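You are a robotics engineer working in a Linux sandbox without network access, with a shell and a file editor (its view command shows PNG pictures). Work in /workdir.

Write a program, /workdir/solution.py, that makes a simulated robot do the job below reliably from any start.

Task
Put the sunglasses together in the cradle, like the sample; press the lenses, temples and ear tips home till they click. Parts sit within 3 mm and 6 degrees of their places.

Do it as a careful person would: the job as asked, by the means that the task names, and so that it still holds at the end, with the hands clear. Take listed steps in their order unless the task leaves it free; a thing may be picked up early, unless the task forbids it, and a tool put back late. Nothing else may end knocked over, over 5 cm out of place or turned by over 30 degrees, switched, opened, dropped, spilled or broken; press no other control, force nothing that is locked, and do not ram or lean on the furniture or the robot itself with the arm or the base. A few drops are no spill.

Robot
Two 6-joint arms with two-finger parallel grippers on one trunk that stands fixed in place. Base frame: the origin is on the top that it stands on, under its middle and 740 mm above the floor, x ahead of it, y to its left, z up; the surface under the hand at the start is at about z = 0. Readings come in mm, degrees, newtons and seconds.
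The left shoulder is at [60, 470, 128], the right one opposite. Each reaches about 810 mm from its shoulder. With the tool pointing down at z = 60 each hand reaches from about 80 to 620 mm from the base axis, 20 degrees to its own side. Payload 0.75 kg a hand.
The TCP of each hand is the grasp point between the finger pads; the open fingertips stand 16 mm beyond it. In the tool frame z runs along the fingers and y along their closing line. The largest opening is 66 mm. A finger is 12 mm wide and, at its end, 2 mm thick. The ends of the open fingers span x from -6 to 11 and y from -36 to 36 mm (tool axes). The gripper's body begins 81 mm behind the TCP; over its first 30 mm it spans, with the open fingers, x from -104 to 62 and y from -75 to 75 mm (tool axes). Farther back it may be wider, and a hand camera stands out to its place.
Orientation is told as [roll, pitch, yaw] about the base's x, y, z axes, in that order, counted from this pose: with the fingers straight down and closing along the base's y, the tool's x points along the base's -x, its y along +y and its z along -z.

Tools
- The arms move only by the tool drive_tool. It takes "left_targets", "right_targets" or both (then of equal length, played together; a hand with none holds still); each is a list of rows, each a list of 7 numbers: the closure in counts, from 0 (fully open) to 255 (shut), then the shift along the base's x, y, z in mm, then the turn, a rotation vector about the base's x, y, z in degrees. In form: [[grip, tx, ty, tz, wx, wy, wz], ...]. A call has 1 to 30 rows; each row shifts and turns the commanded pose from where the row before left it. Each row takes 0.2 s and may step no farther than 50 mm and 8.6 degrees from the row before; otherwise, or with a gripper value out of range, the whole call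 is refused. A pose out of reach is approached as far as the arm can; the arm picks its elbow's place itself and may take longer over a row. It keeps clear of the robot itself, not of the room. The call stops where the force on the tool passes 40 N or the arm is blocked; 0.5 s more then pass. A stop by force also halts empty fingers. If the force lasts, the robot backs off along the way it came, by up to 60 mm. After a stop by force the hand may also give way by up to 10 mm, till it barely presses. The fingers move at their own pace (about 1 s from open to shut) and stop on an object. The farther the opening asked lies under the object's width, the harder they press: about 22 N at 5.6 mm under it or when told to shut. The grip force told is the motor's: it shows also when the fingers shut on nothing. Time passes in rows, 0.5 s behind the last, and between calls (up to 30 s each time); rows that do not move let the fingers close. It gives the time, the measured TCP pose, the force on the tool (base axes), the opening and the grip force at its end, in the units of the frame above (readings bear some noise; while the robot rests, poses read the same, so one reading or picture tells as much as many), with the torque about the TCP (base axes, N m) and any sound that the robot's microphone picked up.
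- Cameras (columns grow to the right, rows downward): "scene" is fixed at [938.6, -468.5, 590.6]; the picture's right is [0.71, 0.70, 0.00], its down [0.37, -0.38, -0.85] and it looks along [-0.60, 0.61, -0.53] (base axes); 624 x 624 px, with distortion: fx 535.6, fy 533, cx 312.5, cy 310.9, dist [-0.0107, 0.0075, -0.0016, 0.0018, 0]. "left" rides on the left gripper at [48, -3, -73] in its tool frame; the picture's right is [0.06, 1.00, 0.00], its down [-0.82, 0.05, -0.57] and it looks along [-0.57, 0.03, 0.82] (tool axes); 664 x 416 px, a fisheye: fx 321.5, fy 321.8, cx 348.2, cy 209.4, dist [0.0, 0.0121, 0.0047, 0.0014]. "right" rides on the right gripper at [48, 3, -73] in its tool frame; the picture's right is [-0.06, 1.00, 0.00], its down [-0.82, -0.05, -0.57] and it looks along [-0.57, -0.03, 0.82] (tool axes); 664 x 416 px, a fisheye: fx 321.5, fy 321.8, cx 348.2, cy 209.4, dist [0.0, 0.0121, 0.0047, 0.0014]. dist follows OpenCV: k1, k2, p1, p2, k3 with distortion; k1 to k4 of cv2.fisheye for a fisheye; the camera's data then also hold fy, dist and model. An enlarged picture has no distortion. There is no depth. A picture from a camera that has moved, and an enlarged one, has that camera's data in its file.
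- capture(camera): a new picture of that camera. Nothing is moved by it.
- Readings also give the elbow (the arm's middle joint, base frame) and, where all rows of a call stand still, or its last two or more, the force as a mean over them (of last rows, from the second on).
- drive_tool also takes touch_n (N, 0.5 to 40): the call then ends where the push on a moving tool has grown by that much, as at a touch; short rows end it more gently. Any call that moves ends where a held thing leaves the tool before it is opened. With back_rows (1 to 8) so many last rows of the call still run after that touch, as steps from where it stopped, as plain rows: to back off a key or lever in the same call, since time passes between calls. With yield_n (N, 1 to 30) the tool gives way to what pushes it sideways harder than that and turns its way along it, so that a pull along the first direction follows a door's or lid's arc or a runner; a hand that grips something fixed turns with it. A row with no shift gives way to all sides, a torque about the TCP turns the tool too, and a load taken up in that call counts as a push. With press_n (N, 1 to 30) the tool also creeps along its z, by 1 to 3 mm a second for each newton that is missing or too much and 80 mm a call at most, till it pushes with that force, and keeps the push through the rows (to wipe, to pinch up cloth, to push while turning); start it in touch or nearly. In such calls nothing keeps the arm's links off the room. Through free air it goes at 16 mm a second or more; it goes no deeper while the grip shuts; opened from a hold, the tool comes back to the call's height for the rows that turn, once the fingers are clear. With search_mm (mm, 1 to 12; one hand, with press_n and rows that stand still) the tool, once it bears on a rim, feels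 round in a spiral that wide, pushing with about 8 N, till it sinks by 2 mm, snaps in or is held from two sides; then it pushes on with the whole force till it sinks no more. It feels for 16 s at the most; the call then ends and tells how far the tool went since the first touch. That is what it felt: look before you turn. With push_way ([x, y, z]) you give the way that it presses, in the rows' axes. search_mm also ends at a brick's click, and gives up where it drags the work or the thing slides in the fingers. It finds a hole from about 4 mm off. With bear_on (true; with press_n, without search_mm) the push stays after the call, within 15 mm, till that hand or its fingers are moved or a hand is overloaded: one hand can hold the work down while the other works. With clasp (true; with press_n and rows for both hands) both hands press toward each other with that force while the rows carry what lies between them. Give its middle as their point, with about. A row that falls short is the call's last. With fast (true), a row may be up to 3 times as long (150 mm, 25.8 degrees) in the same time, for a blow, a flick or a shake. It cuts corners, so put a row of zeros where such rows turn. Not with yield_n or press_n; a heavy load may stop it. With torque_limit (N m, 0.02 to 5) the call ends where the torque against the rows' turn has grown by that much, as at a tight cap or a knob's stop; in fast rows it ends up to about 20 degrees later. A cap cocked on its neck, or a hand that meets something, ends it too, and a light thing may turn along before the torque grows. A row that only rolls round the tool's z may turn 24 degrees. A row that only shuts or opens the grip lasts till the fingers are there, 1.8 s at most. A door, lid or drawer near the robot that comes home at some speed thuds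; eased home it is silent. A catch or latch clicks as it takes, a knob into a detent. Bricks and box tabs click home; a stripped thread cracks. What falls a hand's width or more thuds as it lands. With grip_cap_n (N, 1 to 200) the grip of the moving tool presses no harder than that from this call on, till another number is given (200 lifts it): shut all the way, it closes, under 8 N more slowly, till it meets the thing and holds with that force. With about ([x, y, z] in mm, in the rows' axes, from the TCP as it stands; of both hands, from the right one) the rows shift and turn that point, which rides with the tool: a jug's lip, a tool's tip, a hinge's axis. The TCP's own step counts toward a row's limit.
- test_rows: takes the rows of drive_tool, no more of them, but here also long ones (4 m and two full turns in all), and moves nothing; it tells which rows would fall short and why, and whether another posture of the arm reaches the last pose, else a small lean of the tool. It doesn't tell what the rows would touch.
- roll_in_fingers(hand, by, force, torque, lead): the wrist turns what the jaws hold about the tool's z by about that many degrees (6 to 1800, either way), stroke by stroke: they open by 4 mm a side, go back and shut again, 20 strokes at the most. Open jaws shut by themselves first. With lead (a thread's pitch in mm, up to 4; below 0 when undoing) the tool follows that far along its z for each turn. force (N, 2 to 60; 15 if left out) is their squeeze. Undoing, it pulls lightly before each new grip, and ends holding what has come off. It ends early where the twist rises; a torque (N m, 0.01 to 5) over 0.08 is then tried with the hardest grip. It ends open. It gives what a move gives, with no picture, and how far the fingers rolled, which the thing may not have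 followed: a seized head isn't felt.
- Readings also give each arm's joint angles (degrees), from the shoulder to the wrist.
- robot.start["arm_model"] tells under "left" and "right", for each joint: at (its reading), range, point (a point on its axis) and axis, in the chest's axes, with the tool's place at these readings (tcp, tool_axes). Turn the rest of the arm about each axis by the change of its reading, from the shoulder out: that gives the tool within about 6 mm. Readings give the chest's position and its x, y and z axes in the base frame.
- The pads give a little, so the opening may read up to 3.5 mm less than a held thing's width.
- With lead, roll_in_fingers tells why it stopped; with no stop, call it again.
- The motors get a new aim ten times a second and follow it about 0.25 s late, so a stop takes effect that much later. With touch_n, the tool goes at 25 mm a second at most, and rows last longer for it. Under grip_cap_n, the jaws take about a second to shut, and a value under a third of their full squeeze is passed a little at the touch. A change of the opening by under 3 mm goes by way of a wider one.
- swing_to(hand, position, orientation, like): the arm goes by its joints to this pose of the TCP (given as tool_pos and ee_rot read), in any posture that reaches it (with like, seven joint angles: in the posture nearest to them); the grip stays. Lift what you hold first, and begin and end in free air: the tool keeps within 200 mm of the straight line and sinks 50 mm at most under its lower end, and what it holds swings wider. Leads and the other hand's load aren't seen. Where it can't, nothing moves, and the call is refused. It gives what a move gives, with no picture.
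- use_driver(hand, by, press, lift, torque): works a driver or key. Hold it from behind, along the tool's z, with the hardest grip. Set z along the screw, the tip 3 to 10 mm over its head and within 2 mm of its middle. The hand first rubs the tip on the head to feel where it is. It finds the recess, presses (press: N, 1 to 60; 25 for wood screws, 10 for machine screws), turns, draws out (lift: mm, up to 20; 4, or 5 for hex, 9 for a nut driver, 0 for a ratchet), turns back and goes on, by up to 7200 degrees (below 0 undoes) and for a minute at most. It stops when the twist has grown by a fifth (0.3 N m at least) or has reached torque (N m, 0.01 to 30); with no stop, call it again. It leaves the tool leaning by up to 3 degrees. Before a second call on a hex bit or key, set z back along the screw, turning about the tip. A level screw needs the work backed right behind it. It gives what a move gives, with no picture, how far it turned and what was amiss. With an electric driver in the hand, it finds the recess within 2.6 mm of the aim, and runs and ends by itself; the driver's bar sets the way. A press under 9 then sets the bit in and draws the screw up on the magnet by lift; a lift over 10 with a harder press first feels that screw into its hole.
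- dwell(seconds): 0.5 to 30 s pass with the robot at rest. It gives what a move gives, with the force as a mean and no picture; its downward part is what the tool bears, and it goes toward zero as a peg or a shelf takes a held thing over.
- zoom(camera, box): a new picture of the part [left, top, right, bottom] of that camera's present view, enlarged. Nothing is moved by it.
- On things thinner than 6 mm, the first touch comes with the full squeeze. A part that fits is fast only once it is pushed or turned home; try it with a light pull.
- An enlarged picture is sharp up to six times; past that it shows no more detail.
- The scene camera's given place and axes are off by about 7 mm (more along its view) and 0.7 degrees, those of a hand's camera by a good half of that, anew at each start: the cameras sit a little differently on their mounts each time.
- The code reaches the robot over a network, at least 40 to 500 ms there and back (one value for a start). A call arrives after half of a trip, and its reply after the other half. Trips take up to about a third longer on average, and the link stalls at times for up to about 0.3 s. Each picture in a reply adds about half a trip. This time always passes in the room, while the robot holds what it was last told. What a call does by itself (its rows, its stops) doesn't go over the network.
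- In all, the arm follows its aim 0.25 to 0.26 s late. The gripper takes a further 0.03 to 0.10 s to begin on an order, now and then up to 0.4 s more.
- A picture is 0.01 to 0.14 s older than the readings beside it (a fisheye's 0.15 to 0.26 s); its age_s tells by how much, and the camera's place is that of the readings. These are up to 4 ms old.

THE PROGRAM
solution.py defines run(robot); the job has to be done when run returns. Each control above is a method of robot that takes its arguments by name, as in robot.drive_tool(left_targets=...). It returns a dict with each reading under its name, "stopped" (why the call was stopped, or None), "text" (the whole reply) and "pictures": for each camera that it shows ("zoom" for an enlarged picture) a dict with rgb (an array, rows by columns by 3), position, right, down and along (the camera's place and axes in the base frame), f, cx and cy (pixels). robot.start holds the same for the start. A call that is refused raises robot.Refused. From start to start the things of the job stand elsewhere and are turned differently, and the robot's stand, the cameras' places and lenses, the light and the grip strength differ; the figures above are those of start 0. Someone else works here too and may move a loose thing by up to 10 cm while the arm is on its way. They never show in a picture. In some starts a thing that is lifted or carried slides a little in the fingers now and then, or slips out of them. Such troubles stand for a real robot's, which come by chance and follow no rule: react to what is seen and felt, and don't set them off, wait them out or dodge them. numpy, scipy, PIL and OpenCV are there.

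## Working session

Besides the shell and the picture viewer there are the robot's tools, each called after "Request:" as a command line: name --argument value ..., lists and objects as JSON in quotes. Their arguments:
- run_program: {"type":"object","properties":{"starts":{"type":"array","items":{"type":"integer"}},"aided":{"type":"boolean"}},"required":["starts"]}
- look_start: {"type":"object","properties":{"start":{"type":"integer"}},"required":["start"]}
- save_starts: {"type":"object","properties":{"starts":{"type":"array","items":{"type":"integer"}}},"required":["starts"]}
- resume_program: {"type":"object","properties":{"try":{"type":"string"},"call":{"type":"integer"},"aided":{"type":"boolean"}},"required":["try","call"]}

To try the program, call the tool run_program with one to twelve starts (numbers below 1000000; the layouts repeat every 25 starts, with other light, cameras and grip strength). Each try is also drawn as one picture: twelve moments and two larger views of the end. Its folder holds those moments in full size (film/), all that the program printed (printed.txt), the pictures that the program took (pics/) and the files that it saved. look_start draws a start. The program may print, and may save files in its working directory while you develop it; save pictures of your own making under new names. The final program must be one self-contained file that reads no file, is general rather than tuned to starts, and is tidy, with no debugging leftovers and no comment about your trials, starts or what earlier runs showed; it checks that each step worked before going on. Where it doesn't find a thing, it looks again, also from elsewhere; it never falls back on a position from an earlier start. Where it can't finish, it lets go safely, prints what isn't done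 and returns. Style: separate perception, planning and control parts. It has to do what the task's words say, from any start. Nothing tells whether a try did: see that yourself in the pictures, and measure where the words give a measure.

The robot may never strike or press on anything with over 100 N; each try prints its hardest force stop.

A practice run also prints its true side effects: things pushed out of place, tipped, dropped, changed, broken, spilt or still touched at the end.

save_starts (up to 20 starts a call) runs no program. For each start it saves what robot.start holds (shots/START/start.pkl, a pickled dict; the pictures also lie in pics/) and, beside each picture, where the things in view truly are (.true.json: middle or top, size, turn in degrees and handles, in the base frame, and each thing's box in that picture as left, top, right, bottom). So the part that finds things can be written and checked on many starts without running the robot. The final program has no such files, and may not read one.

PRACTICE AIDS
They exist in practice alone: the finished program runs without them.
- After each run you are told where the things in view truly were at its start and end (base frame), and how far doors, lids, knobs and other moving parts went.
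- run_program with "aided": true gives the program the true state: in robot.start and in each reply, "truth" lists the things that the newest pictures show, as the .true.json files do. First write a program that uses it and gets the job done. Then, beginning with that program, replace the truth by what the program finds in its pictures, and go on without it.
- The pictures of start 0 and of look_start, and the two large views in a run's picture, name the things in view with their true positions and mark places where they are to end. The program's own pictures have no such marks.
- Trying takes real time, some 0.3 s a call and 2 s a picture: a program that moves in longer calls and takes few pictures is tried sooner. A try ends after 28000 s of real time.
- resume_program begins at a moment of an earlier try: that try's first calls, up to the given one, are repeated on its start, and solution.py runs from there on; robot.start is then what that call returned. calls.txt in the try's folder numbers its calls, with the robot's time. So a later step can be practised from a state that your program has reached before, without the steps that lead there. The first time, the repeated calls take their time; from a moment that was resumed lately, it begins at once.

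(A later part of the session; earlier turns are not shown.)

```bash
cd /workdir && cat src/a_shape.py dev/t10.py dev/drop.py dev/h.py dev/build.sh dev/sub.py dev/after.sh; cat dev/lib2.py
```

```text
PLAIN, RED, GREEN, GOLD, BLACK, STEEL, STROKE, HOLLOW = range(8)


class Shape:
    """A body made of convex solids, each given as its corners and its colour."""

    def __init__(self, solids):
        self.solids = list(solids)
        self.points = np.vstack([corners for corners, _ in solids])
        self.colours = np.array([colour for _, colour in solids])
        self.centres = np.array([(corners.min(0) + corners.max(0)) / 2 for corners, _ in solids])
        self.radii = np.array([norm(np.ptp(corners, axis=0)) / 2 for corners, _ in solids])
        planes, ends, sides, areas, owners, first = [], [], [], [], [], 0
        for number, (corners, _) in enumerate(solids):
            hull = ConvexHull(corners)
            faces = np.c_[np.repeat(np.arange(hull.nsimplex), 3), hull.neighbors.ravel()]
            normals = hull.equations[faces, :3]
            sharp = (faces[:, 0] < faces[:, 1]) & (normals.prod(1).sum(1) < 0.99999)
            ends.append(first + hull.simplices[:, [1, 2, 2, 0, 0, 1]].reshape(-1, 2)[sharp])
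            sides.append(normals[sharp])
            areas.append(np.linalg.norm(np.cross(*np.diff(corners[hull.simplices.T], axis=0)), axis=1)[faces[sharp]])
            owners += [number] * sharp.sum()
            planes.append(np.unique(hull.equations.round(5), axis=0))
            first += len(corners)
        self.planes = np.array([np.resize(rows, (max(map(len, planes)), 4)) for rows in planes], np.float32)
        self.edge_ends, self.edge_sides, self.edge_owners = np.vstack(ends), np.vstack(sides), np.array(owners)
        self.side_areas = np.vstack(areas)

    def coloured(self):
        """The corners of those solids that pictures are searched for."""
        return np.vstack([corners for corners, colour in self.solids if colour != PLAIN])

    def cloud(self):
        """Points along the edges, some 3 mm apart."""
        ends = self.points[self.edge_ends]
        points = np.vstack([np.linspace(first, last, int(norm(last - first) / 3) + 2) for first, last in ends])
        points = points[np.argsort(-points[:, 2])]
        return points[np.unique(np.round(points / 2.5), axis=0, return_index=True)[1]]

    def distances(self, points):
        """How far at least each point is from the body."""
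        return (self.planes[..., :3] @ points.T.astype(np.float32) + self.planes[..., 3:]).max(1).min(0)

    def height_at(self, point):
        """The body's top at a point's x and y; minus infinity beside it."""
        eye = np.r_[point[:2], self.points[:, 2].max() + 1]
        return eye[2] - self.hits(eye, -Z[None])[2].min(initial=np.inf)

    def hits(self, eye, rays):
        """The rays that meet a solid, that solid, and how far from the eye."""
        offsets = self.centres - eye
        ray, solid = np.nonzero((offsets ** 2).sum(1) - (rays @ offsets.T) ** 2 < self.radii ** 2)
        closing = 1e-9 - (self.planes[solid, :, :3] @ rays[ray, :, None].astype(np.float32))[..., 0]
        crossing = (self.planes @ np.r_[eye, 1].astype(np.float32))[solid] / closing
        enter = np.where(closing > 0, crossing, 0).max(1)
        hit = enter < np.where(closing < 0, crossing, np.inf).min(1)
        return ray[hit], solid[hit], enter[hit]


def box(x, y, z):
    return np.array([(a, b, c) for a in x for b in y for c in z], float)


def stack(*layers):
    """Corners of the solid through flat outlines, each given with its height."""
    return np.vstack([np.c_[outline, np.full(len(outline), height)] for outline, height in layers])


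def disc(x, y, radius, corners=16):
    angles = np.arange(corners) * 2 * np.pi / corners
    return np.c_[x + radius * np.cos(angles), y + radius * np.sin(angles)]


def rounded(centres, radius, corners=7):
    """Outline at a distance round a convex polygon."""
    sides = np.roll(centres, -1, 0) - centres
    last = np.arctan2(-sides[:, 0], sides[:, 1])
    first = np.roll(last, 1)
    angles = first[:, None] + ((last - first) % (2 * np.pi))[:, None] * np.linspace(0, 1, corners)
    return (np.array(centres)[:, None] + radius * np.stack([np.cos(angles), np.sin(angles)], -1)).reshape(-1, 2)


def oblong(x, y, half_x, half_y, radius=0.0):
    corners = np.array([(1, 1), (-1, 1), (-1, -1), (1, -1)]) * (half_x - radius, half_y - radius) + (x, y)
    return rounded(corners, radius, 4) if radius else corners


def ring(inner, outer, bottom, top, colour):
    pieces = [np.vstack([inner[[i - 1, i]], outer[[i - 1, i]]]) for i in range(len(inner))]
    return [(stack((piece, bottom), (piece, top)), colour) for piece in pieces]


def mirrored(solids):
    return [(corners * (-1, 1, 1), colour) for corners, colour in solids]


def paired(solids):
    return solids + mirrored(solids)


def moved(frame, solids):
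    return [(carry(frame, corners), colour) for corners, colour in solids]


exec(open('/workdir/dev/lib2.py').read())
ims=[]
for a in sys.argv[1:]:
    run,n,name=a.split(':'); n=int(n); L=load_run(run); w=World(L['start'])
    S=[s for s in L['studies'] if s.get('search') and s['n']<n][-1]; set_state(w,S['state']); cam=S['camera']
    class R: start=L['start']
    e=Eyes(R,w); pic=pic_of(L,n); e.enlarge=lambda *a:pic; t0=time.time()
    view=e._table_view(cam,pic_of(L,S['n']),[name]); G=[g for g in e._guesses(view,name) if e._possible(cam,name,g[1])]
    G=[g for g in G if norm(difference(g[1],G[0][1])[:2])<110]; sup=[]; f0=e.fit
    def fit(c,p,m): f=f0(c,p,m); F=w.pose(m); sup.append((round(float(f.support),2),round(yaw_of(F)/DEG),round(np.arccos(F[2,2])/DEG))); return f
    e.fit=fit; ok=e._confirm(cam,name,G); print(a,ok,len(G),sorted(sup)[::-1][:7],w.pose(name)[:3,3].round(),f'{time.time()-t0:.1f}s')
    pl=e._placed(cam,name); ims.append(draw(bgr(pic),pic,Outline(pic,pl),pl[0][1]))
    if ok:
        t0=time.time(); o=Planner(w,name).next_transfer(); print('   plan',o and (o.side,o.grip.width,round(np.arcsin(-o.grip.tool[2,0])/DEG),round(o.cost,1),o.goal.parent,o.goal.pose[:3,3].round()),f'{time.time()-t0:.1f}s')
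sheet(ims,4,380)
# practice only: let parts fall on the way, to test the recovery
_drive=Arm.drive; DROP={}
def drive_(a,aims):
    if not DROP:
        g=np.random.default_rng(int(a.robot.start['pictures']['scene']['rgb'].astype(np.int64).sum())+SEED)
        DROP.update(g=g,names=[('' if k=='frame' else SIDES[g.integers(2)]+' ')+k for k in DROP_KINDS]); print('  will drop',*DROP['names'])
    n=a.world.load(a.side)
    if n in DROP['names'] and len(aims)>=4 and (sweep(aims[0],aims[-1])>100 or DROP['g'].random()<0.25):
        DROP['names'].remove(n); i=int(DROP['g'].integers(1 if sweep(aims[0],aims[-1])>100 else len(aims)-2,len(aims))); aims=list(aims[:i+2]); aims+=aims[-1:]*2
        tools=[a.linkage.tool(q) for q in [a.aim,*aims]]; c=int(255*(1-(a.world.openings[a.side]+10)/66))
        rows=[[a.closure if k<i else c,*(difference(y,x)/spread(1,1)).tolist()] for k,(x,y) in enumerate(itertools.pairwise(tools))]
        a.world.note(a.robot.drive_tool(**{a.side+'_targets':rows})); a.aim=aims[-1]; _drive(a,[a.aim])
        print('DROPPED',n,a.tool[:3,3].round(),a.world.openings[a.side]); raise Trouble('test drop')
    _drive(a,aims)
Arm.drive=drive_; SEED=0; DROP_KINDS=['temple','ear tip']; Job.TRIES=24
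# ---- dev harness
import pickle,os,time,traceback
np.set_printoptions(suppress=True,precision=2,linewidth=200)
_print=print; LOGF=[]; SAID=[]
def print(*a):
    s=' '.join(map(str,a))
    if not LOGF: LOGF.append(open('log.txt','w'))
    LOGF[0].write(s+'\n'); LOGF[0].flush()
    if not s.startswith((' ','CHECKPOINT','TRANSFER')) and 'test drop' not in s and SAID.count(s)<1 and (len(SAID)<8 or s.startswith(('END','Trace','Stop','Not'))): _print(s[:200] if 'Traceback' not in s else s[-700:]); SAID.append(s)
class Proxy:
    def __init__(s,robot,n=0): s.r=robot; s.n=n; s.log=[]; s.start=robot.start; s.Refused=robot.Refused; s.pics=[]
    def __getattr__(s,k):
        f=getattr(s.r,k)
        def call(**a):
            try: r=f(**a)
            except s.Refused as e: print('REFUSED',k,e); raise
            s.n+=1; s.last=r
            s.log.append((s.n,k,a,{x:v for x,v in r.items() if x not in('pictures','text')}))
            for p in r.get('pictures',{}).values(): s.pics.append((s.n,a.get('camera'),{x:v for x,v in p.items() if x!='rgb'}))
            ex=[l for l in r['text'].split('\n') if l and not l.startswith(('t:','left_','right_','chest','left joints','right joints','stops so far'))]
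            if (ex or r.get('stopped')) and (k not in('zoom','capture') or 'heard' in r['text']): print(f'  [{s.n}] EXTRA',ex,r.get('stopped'))
            return r
        return call
def state_of(w): return dict(poses=dict(w.belief.poses),slots=dict(w.belief.slots),cov=w.belief.covariance.copy(),parents=dict(w.parents),joints=dict(w.joints),openings=dict(w.openings),clicks=w.clicks,pops=w.pops)
def set_state(w,s):
    w.belief.poses,w.belief.slots,w.belief.covariance,w.parents,w.joints,w.openings=dict(s['poses']),dict(s['slots']),s['cov'].copy(),dict(s['parents']),dict(s['joints']),dict(s['openings'])
STUDIES=[]; NUDGES=[]
_fit=Eyes.fit; _confirm=Eyes._confirm; _search=Eyes.search; _step=Job.step; _nudge=Arm.nudge
def fit_(s,camera,picture,name):
    n=picture.n; quiet=getattr(s,'quiet',None) is not None; s.last[camera]=n,picture
    if picture.fresh: STUDIES.append(dict(n=n,camera=camera,names=[name],state=state_of(s.world),prior=picture.state)); picture.fresh=False
    f=_fit(s,camera,picture,name)
    if f.found or not quiet: draw(picture.im,picture,f.outline,nudged(f.guess,f.twist))
    if not quiet or len(s.quiet)<12: cv2.imwrite(f'ov_{n:04d}.jpg',picture.im)
    if quiet: s.quiet.append(f'{f.support:.2f}')
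    else: print(f'  [{n}] {camera[0]} sees {name} {f.support:.2f}{"" if f.found else "!"} n{len(f.outline.points)} {fmt(f.twist)}',f'tr {f.travel():.2f}' if f.in_view else '')
    return f
def confirm_(s,camera,name,guesses):
    s.quiet=[]; r=_confirm(s,camera,name,guesses); F=s.world.pose(name) if r else guesses[0][1]
    print(f'  [{s.robot.n}] {camera[0]} confirm {name} {r} score {guesses[0][0]:.2f}',' '.join(sorted(s.quiet)[::-1][:5]),len(s.quiet),F[:3,3].round(),round(yaw_of(F)/DEG),round(np.arccos(min(F[2,2],1))/DEG)); s.quiet=None; return r
_load=Eyes.look_at_load
def load_(s,side,marks):
    n=s.world.load(side); P=s.world.belief.poses[n]; s.quiet=[]; s.last={}; r=_load(s,side,marks); D=s.world.belief.poses[n]@inverse(P); k=len(s.last); m=len(marks)*(k>1)
    print(f'  [{s.robot.n}] {side[0]} load {n} {r}','/'.join(s.quiet[:m]),'|',*s.quiet[m:m+k],'|',*s.quiet[-k:],len(s.quiet),fmt(np.r_[carry(D,FINGERTIP)-FINGERTIP,turn_vector(D)]),s.world.openings[side],f'sd {s.unsureness(side,n):.1f}'); s.quiet=None
    for c,(n_,pic) in s.last.items():
        pl=s._placed(c,n); cv2.imwrite(f'ov_{n_:04d}.jpg',draw(bgr(pic),pic,Outline(pic,pl),pl[0][1]))
    return r
_enlarge=Eyes.enlarge
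def enlarge_(s,camera,points,margin):
    p=_enlarge(s,camera,points,margin); p.n=s.robot.n; p.im=bgr(p); p.state=state_of(s.world); p.fresh=True; return p
Eyes.enlarge=enlarge_; Eyes.last={}
def search_(s,camera,names,least):
    STUDIES.append(dict(n=s.robot.n+2,camera=camera,names=list(names),state=state_of(s.world),search=True)); return _search(s,camera,names,least)
def save(j,name):
    print('CHECKPOINT',name,j.robot.n,'t',j.robot.log and [l[3]['t'] for l in j.robot.log if 't' in l[3]][-1])
    pickle.dump(dict(n=j.robot.n,start=j.robot.start,world=state_of(j.world),job={k:v for k,v in j.__dict__.items() if k in('mounted','lost','failed')},arms={h:{k:v for k,v in a.__dict__.items() if k not in('robot','world','linkage')} for h,a in j.arms.items()}),open(f'ck_{j.robot.n}.pkl','wb'))
def step_(j): save(j,''); return _step(j)
def nudge_(a,way,point,may_touch=False):
    d=dict(n=a.robot.n+1,side=a.side,way=way,point=point,touch=may_touch,q0=a.joints,aim0=a.aim,sag=a.aim_for(a.joints)-a.joints); _nudge(a,way,point,may_touch); NUDGES.append(dict(d,q1=a.joints,aim1=a.aim))
Eyes.fit=fit_; Eyes._confirm=confirm_; Eyes.search=search_; Job.step=step_; Eyes.look_at_load=load_; Arm.nudge=nudge_
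CK=None; Job.TRIES=22
def main(j): j.run()
def run(robot):
    t0=time.time()
    if CK:
        d=pickle.load(open(CK,'rb')); r=Proxy(robot,d['n']); r.start=d['start']; j=Job(r); set_state(j.world,d['world']); j.world.clicks=d['world'].get('clicks',0); j.world.pops=d['world'].get('pops',0); j.__dict__.update(d['job']); j.prepare=lambda:None
        for h,a in j.arms.items(): a.__dict__.update(d['arms'][h])
    else: r=Proxy(robot); j=Job(r)
    j.robot=r
    try: main(j)
    except Exception: print(traceback.format_exc())
    finally:
        print('END mounted',len(j.mounted),'clicks',j.world.clicks,'pops',j.world.pops,'calls',r.n,'real',round(time.time()-t0),'cpu',round(time.process_time()))
        pickle.dump(dict(log=r.log,pics=r.pics,studies=STUDIES,nudges=NUDGES,start=r.start),open('log.pkl','wb'))
def fmt(d): return f'{d[:3].round(2)} {(d[3:]/DEG).round(1)}'
#!/bin/bash
cd /workdir; cat src/*.py dev/aid.py dev/h.py "$@" > solution.py; python3 -c "import ast;ast.parse(open('/workdir/solution.py').read())"
def sub(f,a,b):
    f='/workdir/'+f; s=open(f).read(); assert s.count(a)==1,(f,a,s.count(a)); open(f,'w').write(s.replace(a,b))
#!/bin/bash
# log after the Nth DROPPED: after.sh run N lines
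grep -v -E "settle|CHECKPOINT|test drop" /workdir/runs/$1/log.txt | awk -v N=$2 '/DROPPED/{c++} c>=N' | sed -E 's/ +/ /g; s/ tr [0-9.]+//' | cut -c1-110 | head -$3
import sys,pickle,json,glob,time,os
for f in sorted(glob.glob('/workdir/src/*.py')): exec(compile(open(f).read(),f,'exec'))
exec(open('/workdir/dev/aid.py').read())
np.set_printoptions(suppress=True,precision=2,linewidth=200)
def sheet(ims,cols,sz,f='/tmp/m.jpg'):
    ims=[cv2.resize(i,(sz,int(sz*ims[0].shape[0]/ims[0].shape[1])),interpolation=cv2.INTER_AREA) for i in ims]
    while len(ims)%cols: ims.append(ims[0]*0)
    cv2.imwrite(f,np.vstack([np.hstack(ims[i:i+cols]) for i in range(0,len(ims),cols)]))
def moves(run,h,T0=None):
    L=pickle.load(open(f'/workdir/runs/{run}/log.pkl','rb')); K=Linkage(L['start'],h); T=T0; out=[]
    for n,k,a,r in L['log']:
        if k=='swing_to' and a['hand']==h: T=pose(Rotation.from_euler('xyz',a['orientation'],degrees=True).as_matrix()@TOOL_DOWN,a['position'])
        if k=='drive_tool' and h+'_targets' in a and T is not None:
            for row in a[h+'_targets']: T=pose(turn(np.array(row[4:])*DEG)@T[:3,:3],T[:3,3]+row[1:4])
        if h+'_tool_pos' in r and T is not None:
            q=K.read(r); out.append((n,k,a,K.solve(T,q),q,r,T))
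    return K,out
def set_state(w,s):
    w.belief.poses,w.belief.slots,w.belief.covariance,w.parents,w.joints,w.openings=dict(s['poses']),{k:v for k,v in s['slots'].items() if k in s['poses']},s['cov'].copy(),dict(s['parents']),dict(s['joints']),dict(s['openings'])
def fmt(d): return f'{d[:3].round(2)} {(d[3:]/DEG).round(2)}'
def load_run(run):
    d=sorted(glob.glob(f'/workdir/runs/{run}*'))[0]; L=pickle.load(open(d+'/log.pkl','rb')); L['dir']=d
    files={}
    for f in sorted(glob.glob(d+'/pics/*.json')):
        j=json.load(open(f)); files.setdefault((tuple(j['position']),j['f'],j['cx'],j.get('age_s')),f[:-5]+'.png')
    L['P']={n:(files.get((tuple(p['position']),p['f'],p['cx'],p.get('age_s'))),p) for n,c,p in L['pics']}
    return L
def pic_of(L,n):
    f,p=L['P'][n]; return Picture(dict(p,rgb=cv2.imread(f)[:,:,::-1]))
```

```bash
cd /workdir && cat src/h_plan.py; cp -r src dev/src_031
```

```text
# ======================================================================================
# Planning: free room, routes and grips.
# ======================================================================================

ROUTE_MARGIN = 16.0
TRANSFER_COST, FAILURE_COST, GRAZING_COST = 1.3, 2.0, 10.0


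class Room:
    """The free room of one arm, among the things as they stand now."""

    def __init__(self, world, side, without=None, other_arm=True):
        self.world, self.side, self.linkage = world, side, world.linkages[side]
        self.load = world.load(side)
        left_out = [member for name in (self.load, without) if name for member in world.family(name)]
        names = [name for name in world.parents if name not in left_out]
        balls = [MAST_BALLS] + [np.pad(carry(world.pose(name), SHAPES[name].cloud), ((0, 0), (0, 1))) for name in names]
        self.rear = min([-150.0] + [world.pose(name)[0, 3] - 130 for name in world.parents])
        if other_arm:
            balls.append(arm_balls(world, OTHER_SIDE[side], world.joints[OTHER_SIDE[side]]))
        self.balls = np.vstack(balls)

    def allows(self, q):
        """Whether the joints keep off their limits and the arm off its singular postures."""
        if q is None:
            return False
        low, high = self.linkage.limits.T
        inside = (q > low + 5 * DEG).all() and (q < high - 5 * DEG).all()
        return inside and q[2] > 30 * DEG and abs(q[3]) < 125 * DEG and q[4] > 20 * DEG

    def gaps(self, q, opening):
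        """How far the fingers, and the rest of the arm, keep from everything."""
        tool, joints = self.world.tool(self.side, q), self.linkage.frames(q)[:, :3, 3]
        own = np.c_[np.vstack([joints[0] - np.outer((128, 83, 33), Z), np.linspace(joints[1], joints[2], 7)[:5]]),
                    (98, 84, 66, 56, 48, 42, 36, 30)]
        balls = np.vstack([own, self.balls])
        local = carry(inverse(tool), balls[:, :3])
        square = (local ** 2).sum(1)
        gaps = []
        for shape, near in ((fingers(round(opening)), square < 140 ** 2), (HAND_BODY, (square < 260 ** 2) & (local[:, 2] < -25))):
            near |= balls[:, 3] > 0
            corners = carry(tool, shape.points).min(0)
            gaps.append(min((shape.distances(local[near]) - balls[near, 3]).min(), corners[2], corners[0] - self.rear))
        high = self.balls[self.balls[:, 2] > 45]
        forearm, offsets = unit(joints[3] - joints[2]), high[:, :3] - joints[2]
        offsets -= np.outer((offsets @ forearm).clip(0, FOREARM), forearm)
        return gaps[0], min(gaps[1], (np.linalg.norm(offsets, axis=1) - high[:, 3]).min() - 42, joints[2, 0] - self.rear)

    def gap(self, q):
        """The least gap of the arm and its load."""
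        gap = min(self.gaps(q, self.world.openings[self.side]))
        if self.load:
            frame = self.world.tool(self.side, q) @ self.world.belief.poses[self.load]
            corners, local = SHAPES[self.load].points, carry(inverse(frame), self.balls[:, :3])
            outside = np.linalg.norm(local - local.clip(corners.min(0), corners.max(0)), axis=1)
            gap = min(gap, (outside - self.balls[:, 3]).min(), carry(frame, corners)[:, 2].min() - 10)
        return gap

    def route(self, start, goal):
        """Joint angles to pass through on a free way, or None."""
        margins = [min(self.gap(q) - 2, ROUTE_MARGIN) for q in (start, goal)]

        def free(first, last):
            shares = np.linspace(0, 1, int(sweep(first, last) / 18) + 2)
            for share in shares[np.argsort(np.arange(len(shares)) * 0.618 % 1)]:
                q = first + share * (last - first)
                margin = min(ROUTE_MARGIN + 8, margins[0] + sweep(start, q) / 12, margins[1] + sweep(q, goal) / 12)
                if self.gap(q) < margin:
                    return False
            return True

        for rise in (0, 3, 6, 10, 15, 21, 28, 36):
            up = np.array([0, -rise * DEG, 0, 0, 0, 0])
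            for way in ([start, (start + goal) / 2 + up, goal], [start, start + up, goal + up, goal]):
                if all(free(*leg) for leg in itertools.pairwise(way)):
                    return way
        return self._explore(start, goal, free)

    def _explore(self, start, goal, free):
        """Grow a tree of free legs from each end till they meet."""
        chance, trees = np.random.default_rng(0), ([[start]], [[goal]])
        for _ in range(400):
            q = start + (goal - start) * chance.uniform(0, 1, 6) + chance.normal((0, -12, 0, 0, 0, 0), 18) * DEG
            if self.allows(q) and self.gap(q) > ROUTE_MARGIN:
                nearest = [min(tree, key=lambda way: sweep(way[-1], q)) for tree in trees]
                joined = [free(way[-1], q) for way in nearest]
                if all(joined):
                    return nearest[0] + [q] + nearest[1][::-1]
                for tree, way in itertools.compress(zip(trees, nearest), joined):
                    tree.append(way + [q])
        return None


def sweep(first, last):
    """About how far the hand's corners travel between two postures."""
    return norm((last - first) * (550, 550, 420, 170, 230, 110))


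def arm_balls(world, side, q):
    """Balls that enclose an arm."""
    joints = world.linkages[side].frames(q)[:, :3, 3]
    links = np.vstack([np.linspace(joints[1], joints[2], 8), np.linspace(joints[2], joints[3], 8)])
    hand = np.array([(0, 0, -160, 50), (-65, 0, -110, 55), (45, 0, -85, 30)]
                    + [(0, way * y, z, radius) for way in (-1, 1) for y, z, radius in ((40, -95, 50), (42, -45, 38), (30, -5, 30))])
    return np.vstack([np.c_[links, np.full(16, 48)], np.c_[carry(world.tool(side, q), hand[:, :3]), hand[:, 3]]])


@dataclass
class Transfer:
    """How one arm takes a part from one place to another. The cost includes the transfers that are to follow."""
    name: str
    side: str
    grip: Grip
    origin: Place
    goal: Place
    cost: float


def strain(q, tool):
    """How badly a posture suits fine work: stretched, near the straight wrist, or leaning across the arm."""
    across = tool[:3, 2] @ (-np.sin(q[0]), np.cos(q[0]), 0)
    return (32 * DEG / (q[2] - 11 * DEG)) ** 4 + (22 * DEG / q[4]) ** 3 + 2 * across ** 2 + 0.2 * (q[5] / np.pi) ** 4


class Planner:
    """Plans how a part gets to its seat, if need be by way of places where it is put down and gripped anew.
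    It shuns the tool poses at which something has failed."""

    def __init__(self, world, name, failed=()):
        self.world, self.name, self.part, self.failed = world, name, PARTS[name], failed
        self.rooms = {side: Room(world, side, name, other_arm=False) for side in SIDES}
        self.origin = origin = Place(world.parents[name], world.belief.poses[name], self.part.seat.depth)
        self.holds, self.present_grip = list(itertools.product(SIDES, self.part.grips)), None
        if origin.parent in SIDES:
            self.present_grip = Grip(self.part.shape, inverse(origin.pose), world.openings[origin.parent] + 1)
            self.holds.append((origin.parent, self.present_grip))
        self.hold_costs = np.array([TRANSFER_COST + grip.cost for _, grip in self.holds])

    def next_transfer(self):
        """The first transfer of the best way to the seat, or None. A lens that has turned over is first taken
        past the upright, just above the table, so that it tips back when it is let go."""
        if self.part.kind == "lens" and self.turned_over():
            return self.search([], self.free_places([pose(turn(Y * way * 68 * DEG), 50 * Z) for way in (1, -1)]))
        direct = self.search([], [self.part.seat])
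        if direct and direct.cost < 3 * TRANSFER_COST:
            return direct
        return self.search(self.stopovers(), [self.part.seat])

    def turned_over(self):
        """Whether the part lies upside down, or is held from below."""
        return upside_down(self.origin.pose) != (self.origin.parent in SIDES)

    def put_down(self):
        """The transfer of a held part to some free place, or None."""
        return self.search([], self.stopovers())

    def search(self, stopovers, goals):
        """Find the cheapest way by reach alone, add what its room costs, and go on so till the cheapest way is a known one."""
        places, known = [self.origin, *stopovers, *goals], set()
        costs = np.array([self.strains(place) for place in places])
        while True:
            total, way = cheapest_way(costs, self.hold_costs, len(goals))
            if total == np.inf:
                return None
            unknown = {(place, hold) for first, hold, last in way for place in (first, last)} - known
            if not unknown:
                return Transfer(self.name, *self.holds[way[0][1]], self.origin, places[way[0][2]], total)
            place, hold = min(unknown, key=lambda pair: 0 < pair[0] <= len(stopovers))
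            costs[place, hold] += self.tightness(places[place], *self.holds[hold])
            known.add((place, hold))

    def strains(self, place):
        """For each hold, its strain at a place; infinite where it does not reach."""
        if place.parent in SIDES:
            return np.array([0 if grip is self.present_grip else np.inf for _, grip in self.holds])
        frame, result = self.world.locate(place), np.full(len(self.holds), np.inf)
        for number, (side, grip) in enumerate(self.holds):
            tool = shifted(frame @ grip.tool, Z * place.depth)
            if carry(tool, HAND_BODY.points)[:, 2].min() > place.depth + 5 and self.rooms[side].allows(q := self.rooms[side].linkage.solve(tool)):
                result[number] = strain(q, tool)
        return 0.3 * result if place is self.origin or place.depth == 0 else result + (place is not self.part.seat)

    def tightness(self, place, side, grip):
        """A cost for how narrowly the hand gets to a place and away; infinite if it does not."""
        if place.parent in SIDES:
            return 0.0
        if grip is not self.present_grip and not grip.clean:
            return np.inf
        room, tool = self.rooms[side], self.world.locate(place) @ grip.tool
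        stations = [(shifted(tool, 1.5 * Z), 5), (shifted(tool, Z * (place.depth + 30)), 0)]
        stations += [(backed(tool, share * grip.retreat), 14) for share in (0.5, 1)]
        q, cost, failures = None, 0.0, sum(norm(difference(tool, other) / spread(20, 20)) < 1 for other in self.failed)
        for tool, slack in stations:
            q = self.world.solve(side, tool, q)
            if not room.allows(q):
                return np.inf
            finger_gap, hand_gap = np.array(room.gaps(q, grip.width + slack)) + 2 * (grip is self.present_grip)
            if finger_gap < (-4 if place is self.origin else -0.5) or hand_gap < 5:
                return np.inf
            grazing = GRAZING_COST * (1 - finger_gap / 4) * (finger_gap < -0.5)
            cost = max(cost, (8 / hand_gap) ** 2 + 1 / max(finger_gap + 1.5, 1) + grazing)
        return cost + FAILURE_COST * failures

    def stopovers(self):
        stores = [self.part.store] if self.part.store and self.origin.parent != self.part.store.parent else []
        return stores + self.free_places([rest for rest in resting_poses(self.name) if not upside_down(rest)])

    def free_places(self, rests, count=40):
        """Places for the part, in these poses, that keep clear of all edges and lie between the things, where there must be table."""
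        world, chance, places = self.world, np.random.default_rng(0), []
        others = [(SHAPES[name], world.pose(name)) for name in world.parents if name != self.name]
        posts = np.array([(0, 0)] + [linkage.shoulder[:2] for linkage in world.linkages.values()])
        edges = np.vstack([carry(frame, shape.cloud) for shape, frame in others])
        table, edges = ConvexHull(np.vstack([posts, edges[edges[:, 2] < 5, :2]])).equations, KDTree(edges[:, :2])
        for rest in itertools.islice(itertools.cycle(rests), 6000):
            place = flat_pose(*chance.normal((220, 0, 0, 0), (150, 180, 0, 10))) @ rest
            points = carry(place, self.part.shape.cloud[::5])[:, :2]
            if ((points @ table[:, :2].T + table[:, 2]).max() < -5 and edges.query(points)[0].min() > 15
                    and (np.linalg.norm(points[:, None] - posts, axis=2) > (80, 140, 140)).all()):
                ground = max(shape.height_at(carry(inverse(frame), place[:3, 3])) + frame[2, 3] for shape, frame in others)
                places.append(Place(None, shifted(place, Z * max(ground, 0)), 0.0))
                if len(places) == count:
                    break
        return places


def cheapest_way(costs, hold_costs, goal_count):
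    """From the cost of each hold at each place, the least total from the first place to one of the last ones,
    and its steps as (place, hold, place)."""
    totals, ways = np.r_[0, np.full(len(costs) - 1, np.inf)], [[]] * len(costs)
    for _ in range(4):
        taking = totals[:, None] + costs
        origins, arriving = taking.argmin(0), taking.min(0) + hold_costs + costs
        ways = [ways[origins[hold]] + [(origins[hold], hold, place)] if arriving[place, hold] < totals[place] else ways[place]
                for place, hold in enumerate(arriving.argmin(1))]
        totals = np.minimum(totals, arriving.min(1))
    return min(zip(totals[::-1][:goal_count], ways[::-1]), default=(np.inf, []))


def easiest_order(world, names):
    """The order in which parts are least in each other's way."""
    def cost(order):
        before, total = world.snapshot(), 0.0
        for name in order:
            transfer = Planner(world, name).search([], [PARTS[name].seat])
            total += transfer.cost if transfer else 8 * TRANSFER_COST
            world.put(name, PARTS[name].seat.parent, PARTS[name].seat.pose, spread(1, 1))
        world.restore(before)
        return total

    return min(itertools.permutations(names), key=cost)


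def viewpoint(world, side, target, height, plumb):
    """A posture from which a hand's camera looks down on a point of the table, from right above it if plumb, or None."""
    room, shoulder = Room(world, side, other_arm=False), world.linkages[side].shoulder[:2]
    way = np.asarray(target)[:2] - shoulder
    for drop, short in itertools.product((0, 25, 50, 80, -50), (-45, 0, 40, 90, 150) if plumb else (40, 90, 0, 150)):
        radius = np.clip(norm(way) - short, 200, 470 - short)
        lean = np.arctan2(norm(way) - radius + 48, height - drop + 73) - 17 * DEG
        rotation = turn(Z * np.arctan2(way[1], way[0])) @ turn(-Y * lean) @ TOOL_DOWN
        q = world.solve(side, pose(rotation, np.r_[shoulder + radius * unit(way), height - drop]))
        if room.allows(q) and room.gap(q) > 30:
            return q
    return None
```

```bash
cd /workdir && ls runs | tail -8; grep -E "confirm|DROPPED" runs/031_start128/log.txt | cut -c1-150 | head -40; grep -E "confirm|DROPPED" runs/031_start134/log.txt | cut -c1-150 | head -30
```

```text
028_start146
028_start148
029_start133
030_start133
031_start128
031_start129
031_start134
031_start137
  [4] s confirm sample True score 0.91 0.80 0.42 2 [ 63. 162.  30.] 102 0
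  [27] l confirm temple tray True score 0.83 1.00 1.00 0.81 0.73 4 [292. 330.  -0.] 71 0
  [32] l confirm frame True score 1.00 0.94 0.24 0.17 3 [396.   1.   2.] 109 1
  [34] l confirm cradle True score 1.00 1.00 1 [211.  43.  14.] -89 0
  [39] l confirm lens tray True score 0.98 0.94 0.90 0.38 0.33 4 [ 280. -228.    0.] 103 0
  [44] l confirm sample True score 0.92 0.61 0.19 2 [ 58. 165.  30.] 101 0
DROPPED left temple [235. 301.  79.] 4.2
DROPPED right ear tip [225. -29. 183.] 0.0
  [306] r confirm right ear tip False score 1.00 0.40 0.36 0.35 0.34 0.34 29 [583. 427.  10.] 96 90
  [308] r confirm right ear tip False score 1.00 0.25 1 [506. 348.  10.] -144 90
  [313] r confirm right ear tip False score 0.98 0.37 0.34 0.34 0.33 0.31 22 [589. 391.  10.] -138 90
  [315] r confirm right ear tip True score 0.91 0.75 0.60 0.29 0.24 0.22 10 [15. 18. 11.] 127 94
  [322] l confirm right ear tip False score 0.87 0.00 0.00 2 [ 50. 140.  10.] 96 90
  [324] l confirm right ear tip False score 0.83 0.56 0.38 0.37 0.32 0.22 6 [ 164. -452.   10.] 114 90
  [332] l confirm right ear tip False score 0.87 0.42 0.39 0.29 0.28 0.27 12 [  97. -355.   10.] -48 90
  [334] l confirm right ear tip False score 0.86 0.32 0.30 0.26 0.17 4 [ 164. -484.   10.] 42 90
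  [339] l confirm right ear tip False score 1.00 0.44 0.42 0.42 0.42 0.40 27 [ 491. -573.   10.] 0 90
  [341] l confirm right ear tip False score 0.88 0.24 0.23 0.20 0.19 0.11 5 [-72. -21.  10.] 60 90
  [346] l confirm right ear tip False score 0.90 0.30 0.29 0.26 0.26 0.25 10 [ 13. -95.  10.] -132 90
  [348] l confirm right ear tip False score 0.82 0.27 0.23 0.21 0.13 0.12 5 [-296. -550.   10.] -96 90
  [353] l confirm right ear tip False score 0.90 0.56 0.51 0.43 0.42 0.41 22 [38. -2. 10.] -42 90
  [355] l confirm right ear tip False score 0.77 0.31 0.29 0.27 0.19 0.00 5 [ 226. -140.   10.] 24 90
  [360] l confirm right ear tip False score 0.89 0.33 0.30 0.26 0.16 4 [37.  6. 10.] -36 90
  [362] l confirm right ear tip False score 0.89 0.29 0.28 0.28 0.27 0.26 12 [  94. -352.   10.] -48 90
  [368] r confirm right ear tip True score 0.98 0.72 0.69 0.64 0.62 0.60 23 [ 59. 369.   5.] -81 86
  [374] l confirm right ear tip False score 0.83 0.32 0.29 0.29 0.26 0.21 10 [218. 131.  10.] -6 90
  [376] l confirm right ear tip False score 0.81 0.00 0.00 0.00 0.00 4 [ 67. 137.  10.] -96 90
  [384] l confirm right ear tip False score 0.88 0.36 0.34 0.30 0.28 0.27 19 [ 39. -52.  10.] -162 90
  [386] l confirm right ear tip True score 0.85 0.67 0.64 0.35 0.26 0.20 5 [260. -28.  10.] -81 90
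  [392] r confirm right ear tip False score 0.99 0.63 0.61 0.60 0.58 0.56 22 [618. 497.  10.] -162 90
  [394] r confirm right ear tip False score 0.98 0.38 0.36 0.34 0.24 4 [475. 274.  10.] -138 90
  [402] r confirm right ear tip False score 1.00 0.40 0.40 0.35 0.34 0.31 27 [598. 406.  10.] -114 90
  [404] r confirm right ear tip False score 0.92 0.41 0.10 0.03 0.00 4 [75. 77. 10.] -162 90
  [409] r confirm right ear tip False score 1.00 0.41 0.38 0.36 0.30 0.28 11 [494. 579.  10.] 72 90
  [411] r confirm right ear tip False score 0.99 0.20 0.19 0.15 0.15 0.11 7 [602. 357.  10.] -108 90
  [416] r confirm right ear tip False score 1.00 0.41 0.39 0.37 0.36 0.32 27 [574. 391.  10.] -114 90
  [418] r confirm right ear tip False score 0.94 0.43 0.33 0.27 0.27 0.23 5 [ 10. -21.  10.] -108 90
  [423] r confirm right ear tip False score 1.00 0.37 0.36 0.36 0.35 0.33 29 [571. 430.  10.] 96 90
  [425] r confirm right ear tip False score 0.98 0.29 0.18 2 [502. 342.  10.] 72 90
  [430] r confirm right ear tip False score 0.99 0.36 0.34 0.33 0.32 0.30 18 [604. 372.  10.] -108 90
  [4] s confirm sample True score 0.91 0.69 0.28 2 [403. -39.  30.] -72 0
  [30] l confirm lens tray False score 0.75 0.54 0.52 0.43 0.39 0.38 16 [  93. -252.    0.] -48 0
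  [32] l confirm temple tray True score 0.76 1.00 0.96 0.94 0.88 4 [  57. -259.    0.] -107 0
  [34] l confirm cradle True score 0.99 1.00 1 [227.  36.  14.] 94 0
  [39] l confirm lens tray False score 0.78 0.27 0.21 0.20 0.11 0.11 6 [ 540. -279.    0.] -72 0
  [44] l confirm lens tray False score 0.79 0.30 0.30 0.23 0.18 0.18 20 [ 138. -447.    0.] -96 0
  [46] l confirm lens tray False score 0.77 0.26 0.23 0.23 0.20 0.08 8 [ 582. -252.    0.] -60 0
  [51] l confirm frame True score 0.99 0.96 0.96 0.18 0.14 4 [ -0. 213.   9.] 87 17
  [53] l confirm lens tray True score 0.93 0.96 0.96 0.93 0.92 0.51 8 [128. 306.   0.] -94 0
  [65] r confirm sample True score 0.87 0.81 0.28 2 [399. -42.  30.] -72 0
DROPPED right temple [ 154. -297.   92.] 0.0
  [216] r confirm right temple True score 0.94 1.00 0.93 0.90 0.84 0.82 20 [ 116. -320.   18.] -163 91
  [221] r confirm right temple True score 0.96 0.87 0.76 0.67 0.44 0.40 12 [ 116. -321.   15.] 106 92
  [226] r confirm right temple True score 0.95 1.00 1.00 1.00 0.95 0.84 14 [ 116. -319.    9.] 101 88
  [231] r confirm right temple True score 0.96 0.93 0.90 0.84 0.76 0.68 12 [ 139. -229.    9.] -96 90
  [327] r confirm right temple True score 0.96 1.00 0.81 0.81 0.70 0.64 16 [ 119. -304.   21.] -64 89
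  [332] r confirm right temple True score 0.95 1.00 0.98 0.78 0.76 0.75 14 [ 144. -215.    8.] 177 89
  [368] r confirm right temple True score 0.97 0.76 0.72 0.57 0.52 0.39 12 [ 117. -302.   10.] -49 92
  [373] r confirm right temple False score 0.96 0.63 0.51 0.49 0.43 0.41 16 [ 115. -297.    9.] 72 90
  [375] r confirm right temple False score 0.58 0.00 0.00 2 [ 154. -182.    9.] -102 90
```

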